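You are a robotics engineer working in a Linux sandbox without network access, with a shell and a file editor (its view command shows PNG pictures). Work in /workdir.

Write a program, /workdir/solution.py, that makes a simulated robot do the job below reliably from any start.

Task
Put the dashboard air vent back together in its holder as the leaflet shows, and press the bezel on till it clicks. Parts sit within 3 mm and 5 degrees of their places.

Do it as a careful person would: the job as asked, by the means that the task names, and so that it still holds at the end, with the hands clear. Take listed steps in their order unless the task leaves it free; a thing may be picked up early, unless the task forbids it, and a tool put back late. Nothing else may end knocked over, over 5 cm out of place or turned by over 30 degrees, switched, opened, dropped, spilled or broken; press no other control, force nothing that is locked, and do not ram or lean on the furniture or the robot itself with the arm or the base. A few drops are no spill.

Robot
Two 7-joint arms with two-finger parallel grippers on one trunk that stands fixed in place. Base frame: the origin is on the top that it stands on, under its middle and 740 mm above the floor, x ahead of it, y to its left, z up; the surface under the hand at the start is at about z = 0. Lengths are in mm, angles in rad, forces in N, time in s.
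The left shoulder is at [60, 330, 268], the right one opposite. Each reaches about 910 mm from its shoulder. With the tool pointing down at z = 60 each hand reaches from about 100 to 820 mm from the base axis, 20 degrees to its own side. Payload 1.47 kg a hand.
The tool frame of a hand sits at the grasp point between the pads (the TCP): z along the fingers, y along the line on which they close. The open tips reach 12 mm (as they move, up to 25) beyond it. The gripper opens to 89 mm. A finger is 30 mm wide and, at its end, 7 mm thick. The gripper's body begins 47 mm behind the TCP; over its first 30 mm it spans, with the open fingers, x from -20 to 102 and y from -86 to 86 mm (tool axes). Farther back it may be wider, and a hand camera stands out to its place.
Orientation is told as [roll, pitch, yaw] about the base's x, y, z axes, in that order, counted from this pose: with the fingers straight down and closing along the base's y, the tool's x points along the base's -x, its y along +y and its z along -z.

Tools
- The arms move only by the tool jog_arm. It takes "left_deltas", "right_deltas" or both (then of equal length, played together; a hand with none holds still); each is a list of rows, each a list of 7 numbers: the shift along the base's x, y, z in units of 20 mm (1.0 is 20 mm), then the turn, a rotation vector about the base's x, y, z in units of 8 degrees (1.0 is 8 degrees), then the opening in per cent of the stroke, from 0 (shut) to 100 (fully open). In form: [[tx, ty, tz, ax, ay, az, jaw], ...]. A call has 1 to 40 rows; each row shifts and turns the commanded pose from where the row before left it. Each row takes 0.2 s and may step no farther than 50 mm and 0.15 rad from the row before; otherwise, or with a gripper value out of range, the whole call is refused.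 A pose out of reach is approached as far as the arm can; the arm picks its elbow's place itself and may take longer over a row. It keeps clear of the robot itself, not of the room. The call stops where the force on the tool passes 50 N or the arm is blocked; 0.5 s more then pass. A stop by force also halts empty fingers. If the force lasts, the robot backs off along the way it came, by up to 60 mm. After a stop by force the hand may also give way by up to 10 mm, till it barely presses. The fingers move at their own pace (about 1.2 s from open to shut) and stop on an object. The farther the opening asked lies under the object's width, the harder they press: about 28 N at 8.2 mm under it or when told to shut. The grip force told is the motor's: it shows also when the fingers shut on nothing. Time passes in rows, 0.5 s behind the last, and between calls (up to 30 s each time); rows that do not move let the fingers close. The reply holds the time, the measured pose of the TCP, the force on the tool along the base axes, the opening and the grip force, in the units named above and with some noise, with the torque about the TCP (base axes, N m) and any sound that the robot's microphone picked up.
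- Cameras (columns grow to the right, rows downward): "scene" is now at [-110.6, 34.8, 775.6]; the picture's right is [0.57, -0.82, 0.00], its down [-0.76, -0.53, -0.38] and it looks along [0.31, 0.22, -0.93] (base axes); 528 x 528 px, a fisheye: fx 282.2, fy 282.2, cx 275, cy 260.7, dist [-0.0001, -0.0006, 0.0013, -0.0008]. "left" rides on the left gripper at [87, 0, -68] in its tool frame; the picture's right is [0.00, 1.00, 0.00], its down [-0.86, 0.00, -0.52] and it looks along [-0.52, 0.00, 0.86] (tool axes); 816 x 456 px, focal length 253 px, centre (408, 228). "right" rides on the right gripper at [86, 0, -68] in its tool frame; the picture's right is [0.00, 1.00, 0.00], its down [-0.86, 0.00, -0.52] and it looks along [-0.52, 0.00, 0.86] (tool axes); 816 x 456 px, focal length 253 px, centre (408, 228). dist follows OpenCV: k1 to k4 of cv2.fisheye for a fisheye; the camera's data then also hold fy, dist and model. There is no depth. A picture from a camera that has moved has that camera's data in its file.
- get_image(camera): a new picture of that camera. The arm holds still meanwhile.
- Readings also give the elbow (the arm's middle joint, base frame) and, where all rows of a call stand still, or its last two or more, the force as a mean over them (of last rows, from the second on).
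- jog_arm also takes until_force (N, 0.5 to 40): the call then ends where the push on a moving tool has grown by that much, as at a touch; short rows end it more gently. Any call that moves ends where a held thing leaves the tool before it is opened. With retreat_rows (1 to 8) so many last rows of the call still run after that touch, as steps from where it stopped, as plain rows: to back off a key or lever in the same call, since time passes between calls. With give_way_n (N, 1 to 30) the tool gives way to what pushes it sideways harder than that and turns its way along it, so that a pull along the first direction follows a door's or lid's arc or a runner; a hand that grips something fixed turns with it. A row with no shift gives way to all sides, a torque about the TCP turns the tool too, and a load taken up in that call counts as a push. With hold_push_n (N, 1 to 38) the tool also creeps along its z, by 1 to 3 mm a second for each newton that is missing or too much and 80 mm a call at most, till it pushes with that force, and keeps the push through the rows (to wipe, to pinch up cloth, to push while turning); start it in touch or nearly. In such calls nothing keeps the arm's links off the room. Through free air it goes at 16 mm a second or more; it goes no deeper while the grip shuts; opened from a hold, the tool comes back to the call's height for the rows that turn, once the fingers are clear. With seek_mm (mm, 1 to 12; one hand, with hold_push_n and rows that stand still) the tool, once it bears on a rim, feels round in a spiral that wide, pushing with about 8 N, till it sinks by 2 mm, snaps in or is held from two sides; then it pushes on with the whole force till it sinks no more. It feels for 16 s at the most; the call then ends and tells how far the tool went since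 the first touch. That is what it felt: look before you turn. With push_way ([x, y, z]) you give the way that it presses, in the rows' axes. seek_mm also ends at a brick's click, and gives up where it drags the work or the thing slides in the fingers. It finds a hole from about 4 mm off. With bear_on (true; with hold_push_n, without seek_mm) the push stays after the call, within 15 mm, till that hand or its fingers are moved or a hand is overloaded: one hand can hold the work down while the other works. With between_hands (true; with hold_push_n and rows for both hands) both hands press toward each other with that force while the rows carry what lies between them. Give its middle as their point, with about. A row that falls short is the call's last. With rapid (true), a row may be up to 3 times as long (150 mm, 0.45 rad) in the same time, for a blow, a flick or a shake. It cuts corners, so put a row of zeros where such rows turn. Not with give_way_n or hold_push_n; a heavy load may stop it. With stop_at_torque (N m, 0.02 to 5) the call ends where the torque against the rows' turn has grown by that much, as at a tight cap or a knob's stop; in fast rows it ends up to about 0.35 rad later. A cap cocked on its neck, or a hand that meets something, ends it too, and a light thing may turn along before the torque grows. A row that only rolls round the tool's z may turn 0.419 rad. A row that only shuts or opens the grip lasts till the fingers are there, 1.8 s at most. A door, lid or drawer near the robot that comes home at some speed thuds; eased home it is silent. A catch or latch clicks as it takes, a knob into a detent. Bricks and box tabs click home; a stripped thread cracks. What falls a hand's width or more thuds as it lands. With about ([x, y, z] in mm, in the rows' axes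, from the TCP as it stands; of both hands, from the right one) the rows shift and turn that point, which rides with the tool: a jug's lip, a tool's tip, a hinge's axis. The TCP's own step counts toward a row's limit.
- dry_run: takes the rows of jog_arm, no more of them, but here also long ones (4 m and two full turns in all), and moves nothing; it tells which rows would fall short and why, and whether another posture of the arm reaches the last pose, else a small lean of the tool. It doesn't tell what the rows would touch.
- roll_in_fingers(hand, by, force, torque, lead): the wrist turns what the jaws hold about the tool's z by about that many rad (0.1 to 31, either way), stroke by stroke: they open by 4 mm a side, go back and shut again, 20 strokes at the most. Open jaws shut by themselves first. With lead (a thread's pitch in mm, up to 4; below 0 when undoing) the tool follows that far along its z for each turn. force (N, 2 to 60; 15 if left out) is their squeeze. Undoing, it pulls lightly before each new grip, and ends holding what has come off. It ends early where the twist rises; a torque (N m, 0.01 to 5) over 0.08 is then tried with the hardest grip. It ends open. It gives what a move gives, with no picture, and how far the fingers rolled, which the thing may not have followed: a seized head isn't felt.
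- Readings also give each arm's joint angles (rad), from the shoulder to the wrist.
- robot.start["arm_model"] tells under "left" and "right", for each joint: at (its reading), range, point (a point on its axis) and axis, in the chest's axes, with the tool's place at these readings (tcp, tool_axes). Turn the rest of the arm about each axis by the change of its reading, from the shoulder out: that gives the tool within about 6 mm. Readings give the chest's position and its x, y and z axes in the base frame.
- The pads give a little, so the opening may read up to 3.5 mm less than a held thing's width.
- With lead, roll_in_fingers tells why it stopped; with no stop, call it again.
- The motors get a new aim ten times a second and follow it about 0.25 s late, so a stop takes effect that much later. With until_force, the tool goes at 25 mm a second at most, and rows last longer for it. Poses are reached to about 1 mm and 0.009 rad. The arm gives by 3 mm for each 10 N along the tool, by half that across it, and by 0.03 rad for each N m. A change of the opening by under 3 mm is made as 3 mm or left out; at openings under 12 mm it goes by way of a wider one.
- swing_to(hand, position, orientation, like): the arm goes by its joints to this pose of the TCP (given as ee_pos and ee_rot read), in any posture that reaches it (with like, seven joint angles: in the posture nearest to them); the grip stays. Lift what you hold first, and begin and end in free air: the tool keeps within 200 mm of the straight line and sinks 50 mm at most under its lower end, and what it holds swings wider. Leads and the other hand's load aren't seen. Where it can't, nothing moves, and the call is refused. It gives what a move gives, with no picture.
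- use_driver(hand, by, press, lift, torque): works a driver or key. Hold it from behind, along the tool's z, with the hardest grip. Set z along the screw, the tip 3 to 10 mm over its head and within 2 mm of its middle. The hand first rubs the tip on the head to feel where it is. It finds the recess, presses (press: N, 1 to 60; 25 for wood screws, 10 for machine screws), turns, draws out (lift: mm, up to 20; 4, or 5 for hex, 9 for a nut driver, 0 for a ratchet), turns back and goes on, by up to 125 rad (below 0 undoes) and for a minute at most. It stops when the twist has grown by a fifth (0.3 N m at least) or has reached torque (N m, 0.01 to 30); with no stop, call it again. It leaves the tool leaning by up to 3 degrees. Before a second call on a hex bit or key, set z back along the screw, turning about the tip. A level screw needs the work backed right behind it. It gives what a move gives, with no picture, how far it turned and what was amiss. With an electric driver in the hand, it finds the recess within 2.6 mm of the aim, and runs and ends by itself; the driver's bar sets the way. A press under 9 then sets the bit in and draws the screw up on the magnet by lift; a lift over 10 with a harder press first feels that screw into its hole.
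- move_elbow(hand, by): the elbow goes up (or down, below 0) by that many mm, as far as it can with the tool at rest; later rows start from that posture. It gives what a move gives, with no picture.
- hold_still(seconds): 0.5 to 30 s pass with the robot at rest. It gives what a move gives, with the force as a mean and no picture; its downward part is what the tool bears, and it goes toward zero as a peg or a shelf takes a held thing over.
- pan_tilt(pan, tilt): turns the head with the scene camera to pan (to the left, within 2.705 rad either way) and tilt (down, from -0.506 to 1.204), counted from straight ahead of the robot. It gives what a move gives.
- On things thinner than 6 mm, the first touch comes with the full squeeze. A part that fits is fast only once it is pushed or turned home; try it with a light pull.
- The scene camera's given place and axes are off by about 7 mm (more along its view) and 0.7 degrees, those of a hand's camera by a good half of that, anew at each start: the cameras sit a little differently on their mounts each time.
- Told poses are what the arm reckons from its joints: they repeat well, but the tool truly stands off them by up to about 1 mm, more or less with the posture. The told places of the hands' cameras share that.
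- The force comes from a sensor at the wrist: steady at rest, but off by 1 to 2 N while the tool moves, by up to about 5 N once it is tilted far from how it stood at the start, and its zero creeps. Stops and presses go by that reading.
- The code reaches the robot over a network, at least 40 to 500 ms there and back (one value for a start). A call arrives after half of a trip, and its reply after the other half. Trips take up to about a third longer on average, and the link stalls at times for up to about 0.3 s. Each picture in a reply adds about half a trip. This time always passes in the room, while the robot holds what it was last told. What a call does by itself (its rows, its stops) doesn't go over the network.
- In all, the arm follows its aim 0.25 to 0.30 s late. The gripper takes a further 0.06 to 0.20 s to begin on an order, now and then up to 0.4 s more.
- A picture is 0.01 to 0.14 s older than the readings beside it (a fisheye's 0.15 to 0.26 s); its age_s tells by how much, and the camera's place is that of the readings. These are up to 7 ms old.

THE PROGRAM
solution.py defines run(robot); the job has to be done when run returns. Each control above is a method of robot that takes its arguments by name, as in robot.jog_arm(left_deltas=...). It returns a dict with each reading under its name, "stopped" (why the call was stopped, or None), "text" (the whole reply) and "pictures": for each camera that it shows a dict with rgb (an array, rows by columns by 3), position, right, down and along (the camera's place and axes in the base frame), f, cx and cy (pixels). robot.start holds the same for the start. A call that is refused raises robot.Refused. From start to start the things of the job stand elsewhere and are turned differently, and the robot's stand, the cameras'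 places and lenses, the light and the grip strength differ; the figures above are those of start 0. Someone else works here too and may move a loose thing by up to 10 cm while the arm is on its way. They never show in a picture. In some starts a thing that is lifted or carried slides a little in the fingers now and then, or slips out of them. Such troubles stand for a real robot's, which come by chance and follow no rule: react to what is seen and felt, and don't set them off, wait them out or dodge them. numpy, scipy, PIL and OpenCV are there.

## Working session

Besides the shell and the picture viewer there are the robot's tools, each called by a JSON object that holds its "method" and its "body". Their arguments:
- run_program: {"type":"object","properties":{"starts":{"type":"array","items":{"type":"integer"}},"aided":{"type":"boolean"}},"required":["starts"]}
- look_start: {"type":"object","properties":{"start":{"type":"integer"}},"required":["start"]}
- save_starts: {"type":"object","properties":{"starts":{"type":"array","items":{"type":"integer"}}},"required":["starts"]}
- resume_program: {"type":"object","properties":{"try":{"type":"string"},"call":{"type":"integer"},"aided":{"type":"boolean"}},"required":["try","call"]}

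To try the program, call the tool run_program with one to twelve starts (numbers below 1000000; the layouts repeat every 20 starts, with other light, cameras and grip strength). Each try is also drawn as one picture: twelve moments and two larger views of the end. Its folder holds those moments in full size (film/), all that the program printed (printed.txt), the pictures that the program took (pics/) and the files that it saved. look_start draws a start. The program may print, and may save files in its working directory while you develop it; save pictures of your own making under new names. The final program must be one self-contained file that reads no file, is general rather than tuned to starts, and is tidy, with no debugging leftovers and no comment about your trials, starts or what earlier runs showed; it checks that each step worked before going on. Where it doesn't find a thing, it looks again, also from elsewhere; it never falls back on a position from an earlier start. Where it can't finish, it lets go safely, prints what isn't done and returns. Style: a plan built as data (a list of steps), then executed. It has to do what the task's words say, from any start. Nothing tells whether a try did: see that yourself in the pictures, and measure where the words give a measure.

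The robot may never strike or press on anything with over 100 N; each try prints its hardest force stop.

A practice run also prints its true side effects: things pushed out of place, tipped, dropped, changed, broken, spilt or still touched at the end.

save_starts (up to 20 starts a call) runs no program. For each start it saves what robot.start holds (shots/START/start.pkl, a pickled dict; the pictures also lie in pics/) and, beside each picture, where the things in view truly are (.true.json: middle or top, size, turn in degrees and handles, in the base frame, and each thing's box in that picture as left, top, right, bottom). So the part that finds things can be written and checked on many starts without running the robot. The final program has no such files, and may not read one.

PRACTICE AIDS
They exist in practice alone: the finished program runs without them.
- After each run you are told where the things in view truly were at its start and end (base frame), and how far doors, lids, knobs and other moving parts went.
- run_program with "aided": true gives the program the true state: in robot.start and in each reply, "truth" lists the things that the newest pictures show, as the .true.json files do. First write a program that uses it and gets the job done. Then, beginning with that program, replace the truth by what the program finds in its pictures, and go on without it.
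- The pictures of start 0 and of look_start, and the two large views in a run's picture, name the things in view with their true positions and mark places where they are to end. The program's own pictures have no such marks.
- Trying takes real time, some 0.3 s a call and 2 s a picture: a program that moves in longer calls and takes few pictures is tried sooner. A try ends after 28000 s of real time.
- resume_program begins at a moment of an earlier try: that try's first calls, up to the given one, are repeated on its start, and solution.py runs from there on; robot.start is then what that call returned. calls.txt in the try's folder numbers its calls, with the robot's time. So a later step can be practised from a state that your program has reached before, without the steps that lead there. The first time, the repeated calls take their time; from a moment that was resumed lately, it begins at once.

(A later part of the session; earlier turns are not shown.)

{"method": "run_program", "body": {"starts": [217,203,216,219,200,208,202,213,214,218,206,209], "aided": false}}

```text
start 217: the program ran to its end; ended at 610 s after 378 calls; force stops 0; side effects: none; picture: runs/039_start217/film.png
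truly, at the start (base frame, mm): silver slat middle [208.0, 439.0, 15.0], turned -101.0 degrees; silver slat middle [252.0, 430.0, 15.0], turned -101.0 degrees; silver slat middle [296.0, 422.0, 15.0], turned -101.0 degrees; silver slat middle [192.0, 357.0, 15.0], turned -101.0 degrees; silver slat middle [236.0, 348.0, 15.0], turned -101.0 degrees; silver slat middle [280.0, 339.0, 15.0], turned -101.0 degrees; white vane middle [187.0, -76.0, 15.0], turned -90.0 degrees; white vane middle [227.0, -76.0, 15.0], turned -90.0 degrees; red thumb wheel middle [209.0, -194.0, 22.0], turned -90.0 degrees; black bezel middle [301.0, -110.0, 11.0], turned -90.0 degrees; air vent leaflet middle [550.0, 95.0, 133.0], turned -86.0 degrees; vent housing middle [250.0, 150.0, 51.0], turned -90.0 degrees; vent holder middle [250.0, 150.0, 19.0], turned -90.0 degrees; garage door section middle [826.0, 39.0, 427.0], turned to -0.0 degrees (shut 0.0, open 95.0); grey parts tray middle [255.0, -110.0, 7.0], turned -90.0 degrees
truly, at the end (base frame, mm): silver slat middle [250.0, 154.0, 70.0], turned -180.0 degrees; silver slat middle [249.0, 216.0, 70.0], turned -180.0 degrees; silver slat middle [250.0, 112.0, 70.0], turned -180.0 degrees; silver slat middle [249.0, 174.0, 70.0], turned -180.0 degrees; silver slat middle [249.0, 132.0, 70.0], turned -180.0 degrees; silver slat middle [250.0, 196.0, 70.0], turned -180.0 degrees; white vane middle [238.0, 164.0, 46.0], turned -90.0 degrees; white vane middle [260.0, 165.0, 46.0], turned -90.0 degrees; red thumb wheel middle [250.0, 83.0, 74.0], turned -90.0 degrees; black bezel middle [250.0, 149.0, 84.0], turned -90.0 degrees; grey parts tray middle [258.0, -110.0, 7.0], turned -89.0 degrees; blue parts tray middle [242.0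, 390.0, 6.0], turned -101.0 degrees; teal towel middle [503.0, -395.0, 20.0], its own corners [[523.0, -391.0, 1.0], [573.0, -454.0, 1.0], [517.0, -434.0, 51.0], [436.0, -300.0, 1.0]], 29% lying open
truly, parts that move: garage door section turns from 0 (shut) to 95 (open) degrees: -0 at the start, -0 to -0 on the way, -0 at the end
Done: unfold the left arm
Done: find the housing in its holder
Done: lay in vane 1
Done: lay in vane 2
Done: lay in slat 1
Done: lay in slat 2
Done: lay in slat 3
Done: lay in slat 4
Done: lay in slat 5
Done: lay in slat 6
Done: lay in the thumb wheel
Trying again, as the bezel is no longer where it was seen
Trying again, as the bezel is no longer where it was seen
Done: lay the bezel on, its small window over the wheel
Done: press the bezel on till it clicks
Done: take the hands clear

start 203: the program ran to its end; ended at 577 s after 346 calls; force stops 0; side effects: none; picture: runs/039_start203/film.png
truly, at the start (base frame, mm): silver slat middle [193.0, 437.0, 15.0], turned -86.0 degrees; silver slat middle [238.0, 440.0, 15.0], turned -86.0 degrees; silver slat middle [283.0, 443.0, 15.0], turned -86.0 degrees; silver slat middle [198.0, 353.0, 15.0], turned -86.0 degrees; silver slat middle [243.0, 356.0, 15.0], turned -86.0 degrees; silver slat middle [288.0, 359.0, 15.0], turned -86.0 degrees; white vane middle [187.0, -88.0, 15.0], turned -89.0 degrees; white vane middle [227.0, -88.0, 15.0], turned -89.0 degrees; red thumb wheel middle [210.0, -206.0, 22.0], turned -89.0 degrees; black bezel middle [301.0, -121.0, 11.0], turned -89.0 degrees; air vent leaflet middle [551.0, 147.0, 133.0], turned -85.0 degrees; vent housing middle [250.0, 150.0, 51.0], turned -90.0 degrees; vent holder middle [250.0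, 150.0, 19.0], turned -90.0 degrees; grey parts tray middle [255.0, -122.0, 7.0], turned -89.0 degrees; garage door section middle [826.0, 39.0, 427.0], turned to -0.0 degrees (shut 0.0, open 95.0)
truly, at the end (base frame, mm): silver slat middle [251.0, 218.0, 70.0], turned -180.0 degrees; silver slat middle [251.0, 176.0, 70.0], turned -180.0 degrees; silver slat middle [251.0, 197.0, 70.0], turned -180.0 degrees; silver slat middle [252.0, 134.0, 70.0], turned -180.0 degrees; silver slat middle [251.0, 113.0, 70.0], turned 180.0 degrees; silver slat middle [251.0, 155.0, 70.0], turned -180.0 degrees; white vane middle [262.0, 165.0, 46.0], turned -90.0 degrees; white vane middle [240.0, 165.0, 46.0], turned -90.0 degrees; red thumb wheel middle [251.0, 84.0, 74.0], turned -91.0 degrees; black bezel middle [251.0, 150.0, 84.0], turned -90.0 degrees; grey parts tray middle [255.0, -122.0, 7.0], turned -89.0 degrees; blue parts tray middle [240.0, 397.0, 6.0], turned -87.0 degrees; teal towel middle [503.0, -395.0, 20.0], its own corners [[523.0, -391.0, 1.0], [573.0, -454.0, 1.0], [517.0, -434.0, 51.0], [436.0, -300.0, 1.0]], 29% lying open
truly, parts that move: garage door section turns from 0 (shut) to 95 (open) degrees: -0 at the start, -0 to -0 on the way, -0 at the end
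Done: unfold the left arm
Done: find the housing in its holder
Done: lay in vane 1
Done: lay in vane 2
Done: lay in slat 1
Done: lay in slat 2
Done: lay in slat 3
Done: lay in slat 4
Done: lay in slat 5
Done: lay in slat 6
Done: lay in the thumb wheel
Done: lay the bezel on, its small window over the wheel
Done: press the bezel on till it clicks
Done: take the hands clear

start 216: the program ran to its end; ended at 545 s after 335 calls; force stops 0; side effects: none; picture: runs/039_start216/film.png
truly, at the start (base frame, mm): silver slat middle [155.0, 532.0, 15.0], turned -90.0 degrees; silver slat middle [200.0, 532.0, 15.0], turned -90.0 degrees; silver slat middle [245.0, 532.0, 15.0], turned -90.0 degrees; silver slat middle [155.0, 448.0, 15.0], turned -90.0 degrees; silver slat middle [200.0, 448.0, 15.0], turned -90.0 degrees; silver slat middle [245.0, 448.0, 15.0], turned -90.0 degrees; white vane middle [138.0, -18.0, 15.0], turned -67.0 degrees; white vane middle [175.0, -2.0, 15.0], turned -67.0 degrees; red thumb wheel middle [204.0, -118.0, 22.0], turned -67.0 degrees; black bezel middle [256.0, -5.0, 11.0], turned -67.0 degrees; air vent leaflet middle [512.0, 170.0, 133.0], turned -87.0 degrees; garage door section middle [777.0, 139.0, 427.0], turned to -0.0 degrees (shut 0.0, open 95.0); grey parts tray middle [214.0, -23.0, 7.0], turned -67.0 degrees; teal towel middle [453.0, -295.0, 20.0], its own corners [[473.0, -291.0, 1.0], [523.0, -354.0, 1.0], [467.0, -334.0, 51.0], [386.0, -200.0, 1.0]], 29% lying open; vent housing middle [200.0, 250.0, 51.0], turned -90.0 degrees; vent holder middle [200.0, 250.0, 19.0], turned -90.0 degrees
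truly, at the end (base frame, mm): silver slat middle [200.0, 233.0, 70.0], turned -180.0 degrees; silver slat middle [200.0, 212.0, 70.0], turned -180.0 degrees; silver slat middle [200.0, 296.0, 70.0], turned 180.0 degrees; silver slat middle [200.0, 275.0, 70.0], turned 180.0 degrees; silver slat middle [201.0, 317.0, 70.0], turned 180.0 degrees; silver slat middle [201.0, 254.0, 70.0], turned 180.0 degrees; white vane middle [189.0, 265.0, 46.0], turned -90.0 degrees; white vane middle [212.0, 264.0, 46.0], turned -90.0 degrees; red thumb wheel middle [201.0, 183.0, 74.0], turned -90.0 degrees; black bezel middle [200.0, 250.0, 84.0], turned -90.0 degrees; blue parts tray middle [199.0, 490.0, 6.0], turned -90.0 degrees; teal towel middle [453.0, -295.0, 20.0], its own corners [[473.0, -291.0, 1.0], [523.0, -354.0, 1.0], [467.0, -334.0, 51.0], [386.0, -200.0, 1.0]], 29% lying open; grey parts tray middle [214.0, -22.0, 7.0], turned -67.0 degrees; vent housing middle [200.0, 250.0, 51.0], turned -90.0 degrees; vent holder middle [200.0, 250.0, 19.0], turned -90.0 degrees
truly, parts that move: garage door section turns from 0 (shut) to 95 (open) degrees: -0 at the start, -0 to -0 on the way, -0 at the end
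Done: unfold the left arm
Done: find the housing in its holder
Done: lay in vane 1
Done: lay in vane 2
Done: lay in slat 1
Done: lay in slat 2
Done: lay in slat 3
Done: lay in slat 4
Done: lay in slat 5
Done: lay in slat 6
Done: lay in the thumb wheel
Done: lay the bezel on, its small window over the wheel
Done: press the bezel on till it clicks
Done: take the hands clear

start 219: the program ran to its end; ended at 836 s after 407 calls; force stops 0; side effects: none; picture: runs/039_start219/film.png
truly, at the start (base frame, mm): silver slat middle [150.0, 542.0, 15.0], turned -95.0 degrees; silver slat middle [195.0, 539.0, 15.0], turned -95.0 degrees; silver slat middle [239.0, 535.0, 15.0], turned -95.0 degrees; silver slat middle [143.0, 459.0, 15.0], turned -95.0 degrees; silver slat middle [188.0, 455.0, 15.0], turned -95.0 degrees; silver slat middle [233.0, 452.0, 15.0], turned -95.0 degrees; white vane middle [137.0, 24.0, 15.0], turned -90.0 degrees; white vane middle [177.0, 24.0, 15.0], turned -90.0 degrees; red thumb wheel middle [159.0, -94.0, 22.0], turned -90.0 degrees; black bezel middle [251.0, -10.0, 11.0], turned -90.0 degrees; grey parts tray middle [205.0, -10.0, 7.0], turned -90.0 degrees; vent housing middle [200.0, 250.0, 51.0], turned -90.0 degrees; blue parts tray middle [191.0, 497.0, 6.0], turned -95.0 degrees; vent holder middle [200.0, 250.0, 19.0], turned -90.0 degrees; air vent leaflet middle [486.0, 320.0, 133.0], turned -81.0 degrees
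truly, at the end (base frame, mm): silver slat middle [199.0, 233.0, 70.0], turned -180.0 degrees; silver slat middle [199.0, 317.0, 70.0], turned -180.0 degrees; silver slat middle [199.0, 254.0, 70.0], turned -180.0 degrees; silver slat middle [199.0, 275.0, 70.0], turned -180.0 degrees; silver slat middle [199.0, 212.0, 70.0], turned -180.0 degrees; silver slat middle [199.0, 296.0, 70.0], turned -180.0 degrees; white vane middle [210.0, 265.0, 46.0], turned -90.0 degrees; white vane middle [188.0, 265.0, 46.0], turned -90.0 degrees; red thumb wheel middle [199.0, 183.0, 74.0], turned -90.0 degrees; black bezel middle [199.0, 249.0, 84.0], turned -90.0 degrees; blue parts tray middle [204.0, 497.0, 6.0], turned -92.0 degrees; teal towel middle [453.0, -295.0, 20.0], its own corners [[473.0, -291.0, 1.0], [523.0, -354.0, 1.0], [467.0, -334.0, 51.0], [386.0, -200.0, 1.0]], 29% lying open; grey parts tray middle [205.0, -10.0, 7.0], turned -90.0 degrees; vent housing middle [199.0, 249.0, 51.0], turned -90.0 degrees; vent holder middle [200.0, 250.0, 19.0], turned -90.0 degrees; air vent leaflet middle [486.0, 320.0, 133.0], turned -81.0 degrees
Done: unfold the left arm
Done: find the housing in its holder
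Done: lay in vane 1
Done: lay in vane 2
Done: lay in slat 1
Trying again, as the part slipped out of the fingers
Done: lay in slat 2
Trying again, as the part slipped out of the fingers
Done: lay in slat 3
Done: lay in slat 4
Done: lay in slat 5
Trying again, as the part slipped out of the fingers
Done: lay in slat 6
Done: lay in the thumb wheel
Done: lay the bezel on, its small window over the wheel
Done: press the bezel on till it clicks
Done: take the hands clear

start 200: the program ran to its end; ended at 560 s after 347 calls; force stops 0; side effects: none; picture: runs/039_start200/film.png
truly, at the start (base frame, mm): silver slat middle [205.0, 432.0, 15.0], turned -90.0 degrees; silver slat middle [250.0, 432.0, 15.0], turned -90.0 degrees; silver slat middle [295.0, 432.0, 15.0], turned -90.0 degrees; silver slat middle [205.0, 348.0, 15.0], turned -90.0 degrees; silver slat middle [250.0, 348.0, 15.0], turned -90.0 degrees; silver slat middle [295.0, 348.0, 15.0], turned -90.0 degrees; white vane middle [187.0, -76.0, 15.0], turned -90.0 degrees; white vane middle [227.0, -76.0, 15.0], turned -90.0 degrees; red thumb wheel middle [209.0, -194.0, 22.0], turned -90.0 degrees; black bezel middle [301.0, -110.0, 11.0], turned -90.0 degrees; air vent leaflet middle [544.0, 53.0, 133.0], turned -93.0 degrees; garage door section middle [826.0, 39.0, 427.0], turned to -0.0 degrees (shut 0.0, open 95.0); vent housing middle [250.0, 150.0, 51.0], turned -90.0 degrees; grey parts tray middle [255.0, -110.0, 7.0], turned -90.0 degrees; vent holder middle [250.0, 150.0, 19.0], turned -90.0 degrees
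truly, at the end (base frame, mm): silver slat middle [249.0, 133.0, 70.0], turned 180.0 degrees; silver slat middle [249.0, 112.0, 70.0], turned -180.0 degrees; silver slat middle [248.0, 217.0, 70.0], turned -180.0 degrees; silver slat middle [249.0, 175.0, 70.0], turned 180.0 degrees; silver slat middle [249.0, 196.0, 70.0], turned 180.0 degrees; silver slat middle [249.0, 154.0, 70.0], turned -180.0 degrees; white vane middle [260.0, 164.0, 46.0], turned -90.0 degrees; white vane middle [238.0, 165.0, 46.0], turned -90.0 degrees; red thumb wheel middle [249.0, 83.0, 74.0], turned -90.0 degrees; black bezel middle [249.0, 149.0, 84.0], turned -90.0 degrees; grey parts tray middle [257.0, -110.0, 7.0], turned -90.0 degrees; blue parts tray middle [249.0, 390.0, 6.0], turned -90.0 degrees; teal towel middle [504.0, -395.0, 20.0], its own corners [[523.0, -391.0, 1.0], [574.0, -454.0, 1.0], [517.0, -434.0, 51.0], [437.0, -300.0, 1.0]], 29% lying open; air vent leaflet middle [544.0, 53.0, 133.0], turned -93.0 degrees
truly, parts that move: garage door section turns from 0 (shut) to 95 (open) degrees: -0 at the start, -0 to -0 on the way, -0 at the end
Done: unfold the left arm
Done: find the housing in its holder
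Done: lay in vane 1
Done: lay in vane 2
Done: lay in slat 1
Done: lay in slat 2
Done: lay in slat 3
Done: lay in slat 4
Done: lay in slat 5
Done: lay in slat 6
Done: lay in the thumb wheel
Done: lay the bezel on, its small window over the wheel
Done: press the bezel on till it clicks
Done: take the hands clear

start 208: the program ran to its end; ended at 680 s after 396 calls; force stops 3, the hardest at 54 N; side effects: none; picture: runs/039_start208/film.png
truly, at the start (base frame, mm): silver slat middle [198.0, 426.0, 15.0], turned -84.0 degrees; silver slat middle [243.0, 430.0, 15.0], turned -84.0 degrees; silver slat middle [288.0, 435.0, 15.0], turned -84.0 degrees; silver slat middle [206.0, 342.0, 15.0], turned -84.0 degrees; silver slat middle [251.0, 347.0, 15.0], turned -84.0 degrees; silver slat middle [296.0, 351.0, 15.0], turned -84.0 degrees; white vane middle [187.0, -76.0, 15.0], turned -90.0 degrees; white vane middle [227.0, -76.0, 15.0], turned -90.0 degrees; red thumb wheel middle [209.0, -194.0, 22.0], turned -90.0 degrees; black bezel middle [293.0, -120.0, 11.0], turned -103.0 degrees; air vent leaflet middle [531.0, 150.0, 133.0], turned -97.0 degrees; garage door section middle [826.0, 39.0, 427.0], turned to -0.0 degrees (shut 0.0, open 95.0); vent housing middle [250.0, 150.0, 51.0], turned -90.0 degrees; grey parts tray middle [255.0, -110.0, 7.0], turned -90.0 degrees; vent holder middle [250.0, 150.0, 19.0], turned -90.0 degrees; garage door section middle [833.0, 40.0, -2.0], turned to 0.0 degrees (shut 0.0, open 95.0)
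truly, at the end (base frame, mm): silver slat middle [250.0, 133.0, 70.0], turned -180.0 degrees; silver slat middle [251.0, 112.0, 70.0], turned -180.0 degrees; silver slat middle [250.0, 196.0, 70.0], turned -180.0 degrees; silver slat middle [251.0, 175.0, 70.0], turned 180.0 degrees; silver slat middle [250.0, 217.0, 70.0], turned 180.0 degrees; silver slat middle [250.0, 154.0, 70.0], turned -180.0 degrees; white vane middle [240.0, 164.0, 46.0], turned -90.0 degrees; white vane middle [261.0, 165.0, 46.0], turned -90.0 degrees; red thumb wheel middle [251.0, 83.0, 74.0], turned -90.0 degrees; black bezel middle [250.0, 149.0, 84.0], turned 90.0 degrees; grey parts tray middle [255.0, -110.0, 7.0], turned -90.0 degrees; blue parts tray middle [246.0, 388.0, 6.0], turned -85.0 degrees; teal towel middle [503.0, -395.0, 20.0], its own corners [[523.0, -391.0, 1.0], [573.0, -454.0, 1.0], [517.0, -434.0, 51.0], [436.0, -300.0, 1.0]], 29% lying open
truly, parts that move: garage door section turns from 0 (shut) to 95 (open) degrees: -0 at the start, -0 to -0 on the way, -0 at the end; garage door section turns from 0 (shut) to 95 (open) degrees: 0 at the start, 0 to 0 on the way, 0 at the end; garage door section turns from 0 (shut) to 95 (open) degrees: -0 at the start, -0 to -0 on the way, -0 at the end
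Done: unfold the left arm
Done: find the housing in its holder
Done: lay in vane 1
Done: lay in vane 2
Done: lay in slat 1
Done: lay in slat 2
Done: lay in slat 3
Done: lay in slat 4
Done: lay in slat 5
Done: lay in slat 6
Done: lay in the thumb wheel
Done: lay the bezel on, its small window over the wheel
Stopped, as the bezel did not click. Not done: press the bezel on till it clicks; take the hands clear

start 202: the program ran to its end; ended at 555 s after 339 calls; force stops 0; side effects: none; picture: runs/039_start202/film.png
truly, at the start (base frame, mm): silver slat middle [205.0, 432.0, 15.0], turned -90.0 degrees; silver slat middle [250.0, 432.0, 15.0], turned -90.0 degrees; silver slat middle [295.0, 432.0, 15.0], turned -90.0 degrees; silver slat middle [205.0, 348.0, 15.0], turned -90.0 degrees; silver slat middle [250.0, 348.0, 15.0], turned -90.0 degrees; silver slat middle [295.0, 348.0, 15.0], turned -90.0 degrees; white vane middle [187.0, -76.0, 15.0], turned -90.0 degrees; white vane middle [227.0, -76.0, 15.0], turned -90.0 degrees; red thumb wheel middle [209.0, -194.0, 22.0], turned -90.0 degrees; black bezel middle [301.0, -110.0, 11.0], turned -90.0 degrees; air vent leaflet middle [530.0, 138.0, 133.0], turned -102.0 degrees; vent housing middle [250.0, 150.0, 51.0], turned -90.0 degrees; grey parts tray middle [255.0, -110.0, 7.0], turned -90.0 degrees; vent holder middle [250.0, 150.0, 19.0], turned -90.0 degrees; garage door section middle [826.0, 39.0, 427.0], turned to -0.0 degrees (shut 0.0, open 95.0)
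truly, at the end (base frame, mm): silver slat middle [251.0, 196.0, 70.0], turned -180.0 degrees; silver slat middle [250.0, 112.0, 70.0], turned -180.0 degrees; silver slat middle [251.0, 216.0, 70.0], turned -180.0 degrees; silver slat middle [251.0, 175.0, 70.0], turned -180.0 degrees; silver slat middle [251.0, 133.0, 70.0], turned -180.0 degrees; silver slat middle [251.0, 154.0, 70.0], turned -180.0 degrees; white vane middle [240.0, 164.0, 46.0], turned -90.0 degrees; white vane middle [262.0, 164.0, 46.0], turned -90.0 degrees; red thumb wheel middle [250.0, 83.0, 74.0], turned -90.0 degrees; black bezel middle [251.0, 149.0, 84.0], turned -90.0 degrees; grey parts tray middle [255.0, -110.0, 7.0], turned -90.0 degrees; blue parts tray middle [247.0, 390.0, 6.0], turned -90.0 degrees; teal towel middle [503.0, -395.0, 20.0], its own corners [[523.0, -391.0, 1.0], [573.0, -454.0, 1.0], [517.0, -434.0, 51.0], [436.0, -300.0, 1.0]], 29% lying open
truly, parts that move: garage door section turns from 0 (shut) to 95 (open) degrees: -0 at the start, -0 to -0 on the way, -0 at the end
Done: unfold the left arm
Done: find the housing in its holder
Done: lay in vane 1
Done: lay in vane 2
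Done: lay in slat 1
Done: lay in slat 2
Done: lay in slat 3
Done: lay in slat 4
Done: lay in slat 5
Done: lay in slat 6
Done: lay in the thumb wheel
Done: lay the bezel on, its small window over the wheel
Done: press the bezel on till it clicks
Done: take the hands clear

start 213: the program ran to its end; ended at 728 s after 371 calls; force stops 0; side effects: none; picture: runs/039_start213/film.png
truly, at the start (base frame, mm): silver slat middle [205.0, 432.0, 15.0], turned -90.0 degrees; silver slat middle [250.0, 432.0, 15.0], turned -90.0 degrees; silver slat middle [295.0, 432.0, 15.0], turned -90.0 degrees; silver slat middle [205.0, 348.0, 15.0], turned -90.0 degrees; silver slat middle [250.0, 348.0, 15.0], turned -90.0 degrees; silver slat middle [295.0, 348.0, 15.0], turned -90.0 degrees; white vane middle [187.0, -76.0, 15.0], turned -90.0 degrees; white vane middle [227.0, -76.0, 15.0], turned -90.0 degrees; red thumb wheel middle [209.0, -194.0, 22.0], turned -90.0 degrees; black bezel middle [301.0, -110.0, 11.0], turned -90.0 degrees; air vent leaflet middle [537.0, 125.0, 133.0], turned -98.0 degrees; vent housing middle [250.0, 150.0, 51.0], turned -90.0 degrees; vent holder middle [250.0, 150.0, 19.0], turned -90.0 degrees; grey parts tray middle [255.0, -110.0, 7.0], turned -90.0 degrees; garage door section middle [826.0, 39.0, 427.0], turned to -0.0 degrees (shut 0.0, open 95.0)
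truly, at the end (base frame, mm): silver slat middle [249.0, 217.0, 70.0], turned -180.0 degrees; silver slat middle [249.0, 112.0, 70.0], turned 180.0 degrees; silver slat middle [249.0, 154.0, 70.0], turned 180.0 degrees; silver slat middle [249.0, 196.0, 70.0], turned 180.0 degrees; silver slat middle [249.0, 133.0, 70.0], turned 180.0 degrees; silver slat middle [249.0, 176.0, 70.0], turned 180.0 degrees; white vane middle [260.0, 165.0, 46.0], turned -90.0 degrees; white vane middle [238.0, 165.0, 46.0], turned -90.0 degrees; red thumb wheel middle [249.0, 84.0, 74.0], turned -90.0 degrees; black bezel middle [249.0, 150.0, 84.0], turned -90.0 degrees; grey parts tray middle [255.0, -110.0, 7.0], turned -90.0 degrees; blue parts tray middle [246.0, 390.0, 6.0], turned -90.0 degrees; teal towel middle [503.0, -395.0, 20.0], its own corners [[523.0, -391.0, 1.0], [573.0, -454.0, 1.0], [517.0, -434.0, 51.0], [436.0, -300.0, 1.0]], 29% lying open
truly, parts that move: garage door section turns from 0 (shut) to 95 (open) degrees: -0 at the start, -0 to -0 on the way, -0 at the end
Done: unfold the left arm
Done: find the housing in its holder
Done: lay in vane 1
Done: lay in vane 2
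Done: lay in slat 1
Done: lay in slat 2
Done: lay in slat 3
Done: lay in slat 4
Trying again, as the part slipped out of the fingers
Done: lay in slat 5
Done: lay in slat 6
Done: lay in the thumb wheel
Done: lay the bezel on, its small window over the wheel
Done: press the bezel on till it clicks
Done: take the hands clear

start 214: the program ran to its end; ended at 651 s after 340 calls; force stops 0; side effects: none; picture: runs/039_start214/film.png
truly, at the start (base frame, mm): silver slat middle [205.0, 432.0, 15.0], turned -90.0 degrees; silver slat middle [250.0, 432.0, 15.0], turned -90.0 degrees; silver slat middle [295.0, 432.0, 15.0], turned -90.0 degrees; silver slat middle [205.0, 348.0, 15.0], turned -90.0 degrees; silver slat middle [250.0, 348.0, 15.0], turned -90.0 degrees; silver slat middle [295.0, 348.0, 15.0], turned -90.0 degrees; white vane middle [187.0, -76.0, 15.0], turned -90.0 degrees; white vane middle [227.0, -76.0, 15.0], turned -90.0 degrees; red thumb wheel middle [209.0, -194.0, 22.0], turned -90.0 degrees; black bezel middle [301.0, -110.0, 11.0], turned -90.0 degrees; vent housing middle [250.0, 150.0, 51.0], turned -90.0 degrees; air vent leaflet middle [539.0, 28.0, 133.0], turned -92.0 degrees; vent holder middle [250.0, 150.0, 19.0], turned -90.0 degrees; grey parts tray middle [255.0, -110.0, 7.0], turned -90.0 degrees
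truly, at the end (base frame, mm): silver slat middle [251.0, 134.0, 70.0], turned 180.0 degrees; silver slat middle [251.0, 113.0, 70.0], turned 180.0 degrees; silver slat middle [252.0, 218.0, 70.0], turned 180.0 degrees; silver slat middle [251.0, 176.0, 70.0], turned 180.0 degrees; silver slat middle [251.0, 197.0, 70.0], turned 180.0 degrees; silver slat middle [251.0, 155.0, 70.0], turned 180.0 degrees; white vane middle [262.0, 166.0, 46.0], turned -90.0 degrees; white vane middle [240.0, 166.0, 46.0], turned -90.0 degrees; red thumb wheel middle [251.0, 85.0, 74.0], turned -90.0 degrees; black bezel middle [251.0, 150.0, 84.0], turned -90.0 degrees; grey parts tray middle [255.0, -110.0, 7.0], turned -90.0 degrees; blue parts tray middle [248.0, 390.0, 6.0], turned -90.0 degrees; teal towel middle [504.0, -395.0, 20.0], its own corners [[523.0, -391.0, 1.0], [574.0, -454.0, 1.0], [517.0, -434.0, 51.0], [437.0, -300.0, 1.0]], 29% lying open; air vent leaflet middle [539.0, 28.0, 133.0], turned -92.0 degrees
Done: unfold the left arm
Done: find the housing in its holder
Done: lay in vane 1
Done: lay in vane 2
Done: lay in slat 1
Done: lay in slat 2
Done: lay in slat 3
Done: lay in slat 4
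Done: lay in slat 5
Done: lay in slat 6
Done: lay in the thumb wheel
Done: lay the bezel on, its small window over the wheel
Done: press the bezel on till it clicks
Done: take the hands clear

start 218: the program ran to its end; ended at 608 s after 357 calls; force stops 0; side effects: none; picture: runs/039_start218/film.png
truly, at the start (base frame, mm): silver slat middle [205.0, 432.0, 15.0], turned -90.0 degrees; silver slat middle [250.0, 432.0, 15.0], turned -90.0 degrees; silver slat middle [295.0, 432.0, 15.0], turned -90.0 degrees; silver slat middle [205.0, 348.0, 15.0], turned -90.0 degrees; silver slat middle [250.0, 348.0, 15.0], turned -90.0 degrees; silver slat middle [295.0, 348.0, 15.0], turned -90.0 degrees; white vane middle [187.0, -76.0, 15.0], turned -90.0 degrees; white vane middle [227.0, -76.0, 15.0], turned -90.0 degrees; red thumb wheel middle [209.0, -194.0, 22.0], turned -90.0 degrees; black bezel middle [301.0, -110.0, 11.0], turned -90.0 degrees; air vent leaflet middle [550.0, 151.0, 133.0], turned -84.0 degrees; vent housing middle [250.0, 150.0, 51.0], turned -90.0 degrees; vent holder middle [250.0, 150.0, 19.0], turned -90.0 degrees; grey parts tray middle [255.0, -110.0, 7.0], turned -90.0 degrees
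truly, at the end (base frame, mm): silver slat middle [250.0, 196.0, 70.0], turned -180.0 degrees; silver slat middle [250.0, 112.0, 70.0], turned -180.0 degrees; silver slat middle [251.0, 133.0, 70.0], turned 180.0 degrees; silver slat middle [250.0, 175.0, 70.0], turned -180.0 degrees; silver slat middle [251.0, 218.0, 70.0], turned -180.0 degrees; silver slat middle [250.0, 155.0, 70.0], turned -180.0 degrees; white vane middle [262.0, 165.0, 46.0], turned -90.0 degrees; white vane middle [239.0, 165.0, 46.0], turned -90.0 degrees; red thumb wheel middle [250.0, 84.0, 74.0], turned -90.0 degrees; black bezel middle [250.0, 150.0, 84.0], turned -90.0 degrees; grey parts tray middle [255.0, -111.0, 7.0], turned -90.0 degrees; blue parts tray middle [248.0, 390.0, 6.0], turned -90.0 degrees; teal towel middle [503.0, -395.0, 20.0], its own corners [[523.0, -391.0, 1.0], [573.0, -454.0, 1.0], [517.0, -434.0, 51.0], [436.0, -300.0, 1.0]], 29% lying open
Done: unfold the left arm
Done: find the housing in its holder
Done: lay in vane 1
Done: lay in vane 2
Done: lay in slat 1
Done: lay in slat 2
Done: lay in slat 3
Done: lay in slat 4
Done: lay in slat 5
Done: lay in slat 6
Done: lay in the thumb wheel
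Done: lay the bezel on, its small window over the wheel
Done: press the bezel on till it clicks
Done: take the hands clear

start 206: the program ran to its end; ended at 756 s after 390 calls; force stops 0; side effects: none; picture: runs/039_start206/film.png
truly, at the start (base frame, mm): silver slat middle [190.0, 422.0, 15.0], turned -78.0 degrees; silver slat middle [234.0, 431.0, 15.0], turned -78.0 degrees; silver slat middle [279.0, 441.0, 15.0], turned -78.0 degrees; silver slat middle [208.0, 340.0, 15.0], turned -78.0 degrees; silver slat middle [252.0, 349.0, 15.0], turned -78.0 degrees; silver slat middle [296.0, 358.0, 15.0], turned -78.0 degrees; white vane middle [187.0, -76.0, 15.0], turned -90.0 degrees; white vane middle [227.0, -76.0, 15.0], turned -90.0 degrees; red thumb wheel middle [209.0, -194.0, 22.0], turned -90.0 degrees; black bezel middle [301.0, -110.0, 11.0], turned -90.0 degrees; air vent leaflet middle [544.0, 159.0, 133.0], turned -98.0 degrees; vent housing middle [250.0, 150.0, 51.0], turned -90.0 degrees; grey parts tray middle [255.0, -110.0, 7.0], turned -90.0 degrees; vent holder middle [250.0, 150.0, 19.0], turned -90.0 degrees; garage door section middle [826.0, 39.0, 427.0], turned to -0.0 degrees (shut 0.0, open 95.0)
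truly, at the end (base frame, mm): silver slat middle [249.0, 112.0, 70.0], turned -180.0 degrees; silver slat middle [249.0, 196.0, 70.0], turned -180.0 degrees; silver slat middle [250.0, 154.0, 70.0], turned -180.0 degrees; silver slat middle [186.0, 336.0, 6.0], turned -72.0 degrees; silver slat middle [249.0, 217.0, 70.0], turned -180.0 degrees; silver slat middle [249.0, 133.0, 70.0], turned -180.0 degrees; white vane middle [260.0, 165.0, 46.0], turned -90.0 degrees; white vane middle [238.0, 164.0, 46.0], turned -90.0 degrees; red thumb wheel middle [209.0, -194.0, 22.0], turned -90.0 degrees; black bezel middle [301.0, -110.0, 11.0], turned -90.0 degrees; blue parts tray middle [231.0, 396.0, 6.0], turned -72.0 degrees; vent holder middle [250.0, 150.0, 19.0], turned -90.0 degrees; vent housing middle [249.0, 150.0, 51.0], turned -90.0 degrees; grey parts tray middle [255.0, -110.0, 7.0], turned -90.0 degrees; teal towel middle [503.0, -395.0, 20.0], its own corners [[523.0, -391.0, 1.0], [573.0, -454.0, 1.0], [517.0, -434.0, 51.0], [436.0, -300.0, 1.0]], 29% lying open; air vent leaflet middle [544.0, 159.0, 133.0], turned -98.0 degrees
truly, parts that move: garage door section turns from 0 (shut) to 95 (open) degrees: -0 at the start, -0 to -0 on the way, -0 at the end
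Done: unfold the left arm
Done: find the housing in its holder
Done: lay in vane 1
Done: lay in vane 2
Done: lay in slat 1
Done: lay in slat 2
Done: lay in slat 3
Done: lay in slat 4
Done: lay in slat 5
Trying again, as the part slipped out of the fingers
Trying again, as the fingers did not close on the slat
Trying again, as the left hand cannot get to [186. 336.  52.]
Trying again, as the left hand cannot get to [185. 336.  52.]
Trying again, as the left hand cannot get to [186. 336.  52.]
Trying again, as the left hand cannot get to [186. 336.  52.]
Trying again, as the left hand cannot get to [186. 336. 135.]
Trying again, as the left hand cannot get to [187. 336. 135.]
Trying again, as the left hand cannot get to [187. 336. 135.]
Trying again, as the left hand cannot get to [187. 336. 135.]
Trying again, as the left hand cannot get to [187. 336. 135.]
Trying again, as the left hand cannot get to [187. 336. 135.]
Trying again, as the left hand cannot get to [187. 336. 135.]
Stopped, as the slat would not go in. Not done: lay in slat 6; lay in the thumb wheel; lay the bezel on, its small window over the wheel; press the bezel on till it clicks; take the hands clear

start 209: the program ran to its end; ended at 596 s after 366 calls; force stops 0; side effects: none; picture: runs/039_start209/film.png
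truly, at the start (base frame, mm): silver slat middle [193.0, 430.0, 15.0], turned -84.0 degrees; silver slat middle [238.0, 434.0, 15.0], turned -84.0 degrees; silver slat middle [283.0, 438.0, 15.0], turned -84.0 degrees; silver slat middle [202.0, 346.0, 15.0], turned -84.0 degrees; silver slat middle [246.0, 350.0, 15.0], turned -84.0 degrees; silver slat middle [291.0, 355.0, 15.0], turned -84.0 degrees; white vane middle [187.0, -76.0, 15.0], turned -90.0 degrees; white vane middle [227.0, -76.0, 15.0], turned -90.0 degrees; red thumb wheel middle [209.0, -194.0, 22.0], turned -90.0 degrees; black bezel middle [293.0, -126.0, 11.0], turned -81.0 degrees; air vent leaflet middle [554.0, 76.0, 133.0], turned -88.0 degrees; vent housing middle [250.0, 150.0, 51.0], turned -90.0 degrees; vent holder middle [250.0, 150.0, 19.0], turned -90.0 degrees; grey parts tray middle [255.0, -110.0, 7.0], turned -90.0 degrees
truly, at the end (base frame, mm): silver slat middle [249.0, 217.0, 70.0], turned -180.0 degrees; silver slat middle [250.0, 176.0, 70.0], turned 180.0 degrees; silver slat middle [250.0, 113.0, 70.0], turned 180.0 degrees; silver slat middle [251.0, 155.0, 70.0], turned -180.0 degrees; silver slat middle [250.0, 134.0, 70.0], turned -180.0 degrees; silver slat middle [251.0, 197.0, 70.0], turned -180.0 degrees; white vane middle [261.0, 165.0, 46.0], turned -90.0 degrees; white vane middle [239.0, 166.0, 46.0], turned -90.0 degrees; red thumb wheel middle [249.0, 84.0, 74.0], turned -90.0 degrees; black bezel middle [250.0, 150.0, 84.0], turned -90.0 degrees; grey parts tray middle [255.0, -110.0, 7.0], turned -90.0 degrees; blue parts tray middle [244.0, 392.0, 6.0], turned -85.0 degrees; teal towel middle [504.0, -395.0, 20.0], its own corners [[523.0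, -391.0, 1.0], [574.0, -454.0, 1.0], [517.0, -434.0, 51.0], [437.0, -300.0, 1.0]], 29% lying open
Done: unfold the left arm
Done: find the housing in its holder
Done: lay in vane 1
Done: lay in vane 2
Done: lay in slat 1
Done: lay in slat 2
Done: lay in slat 3
Done: lay in slat 4
Done: lay in slat 5
Done: lay in slat 6
Done: lay in the thumb wheel
Done: lay the bezel on, its small window over the wheel
Done: press the bezel on till it clicks
Done: take the hands clear
```

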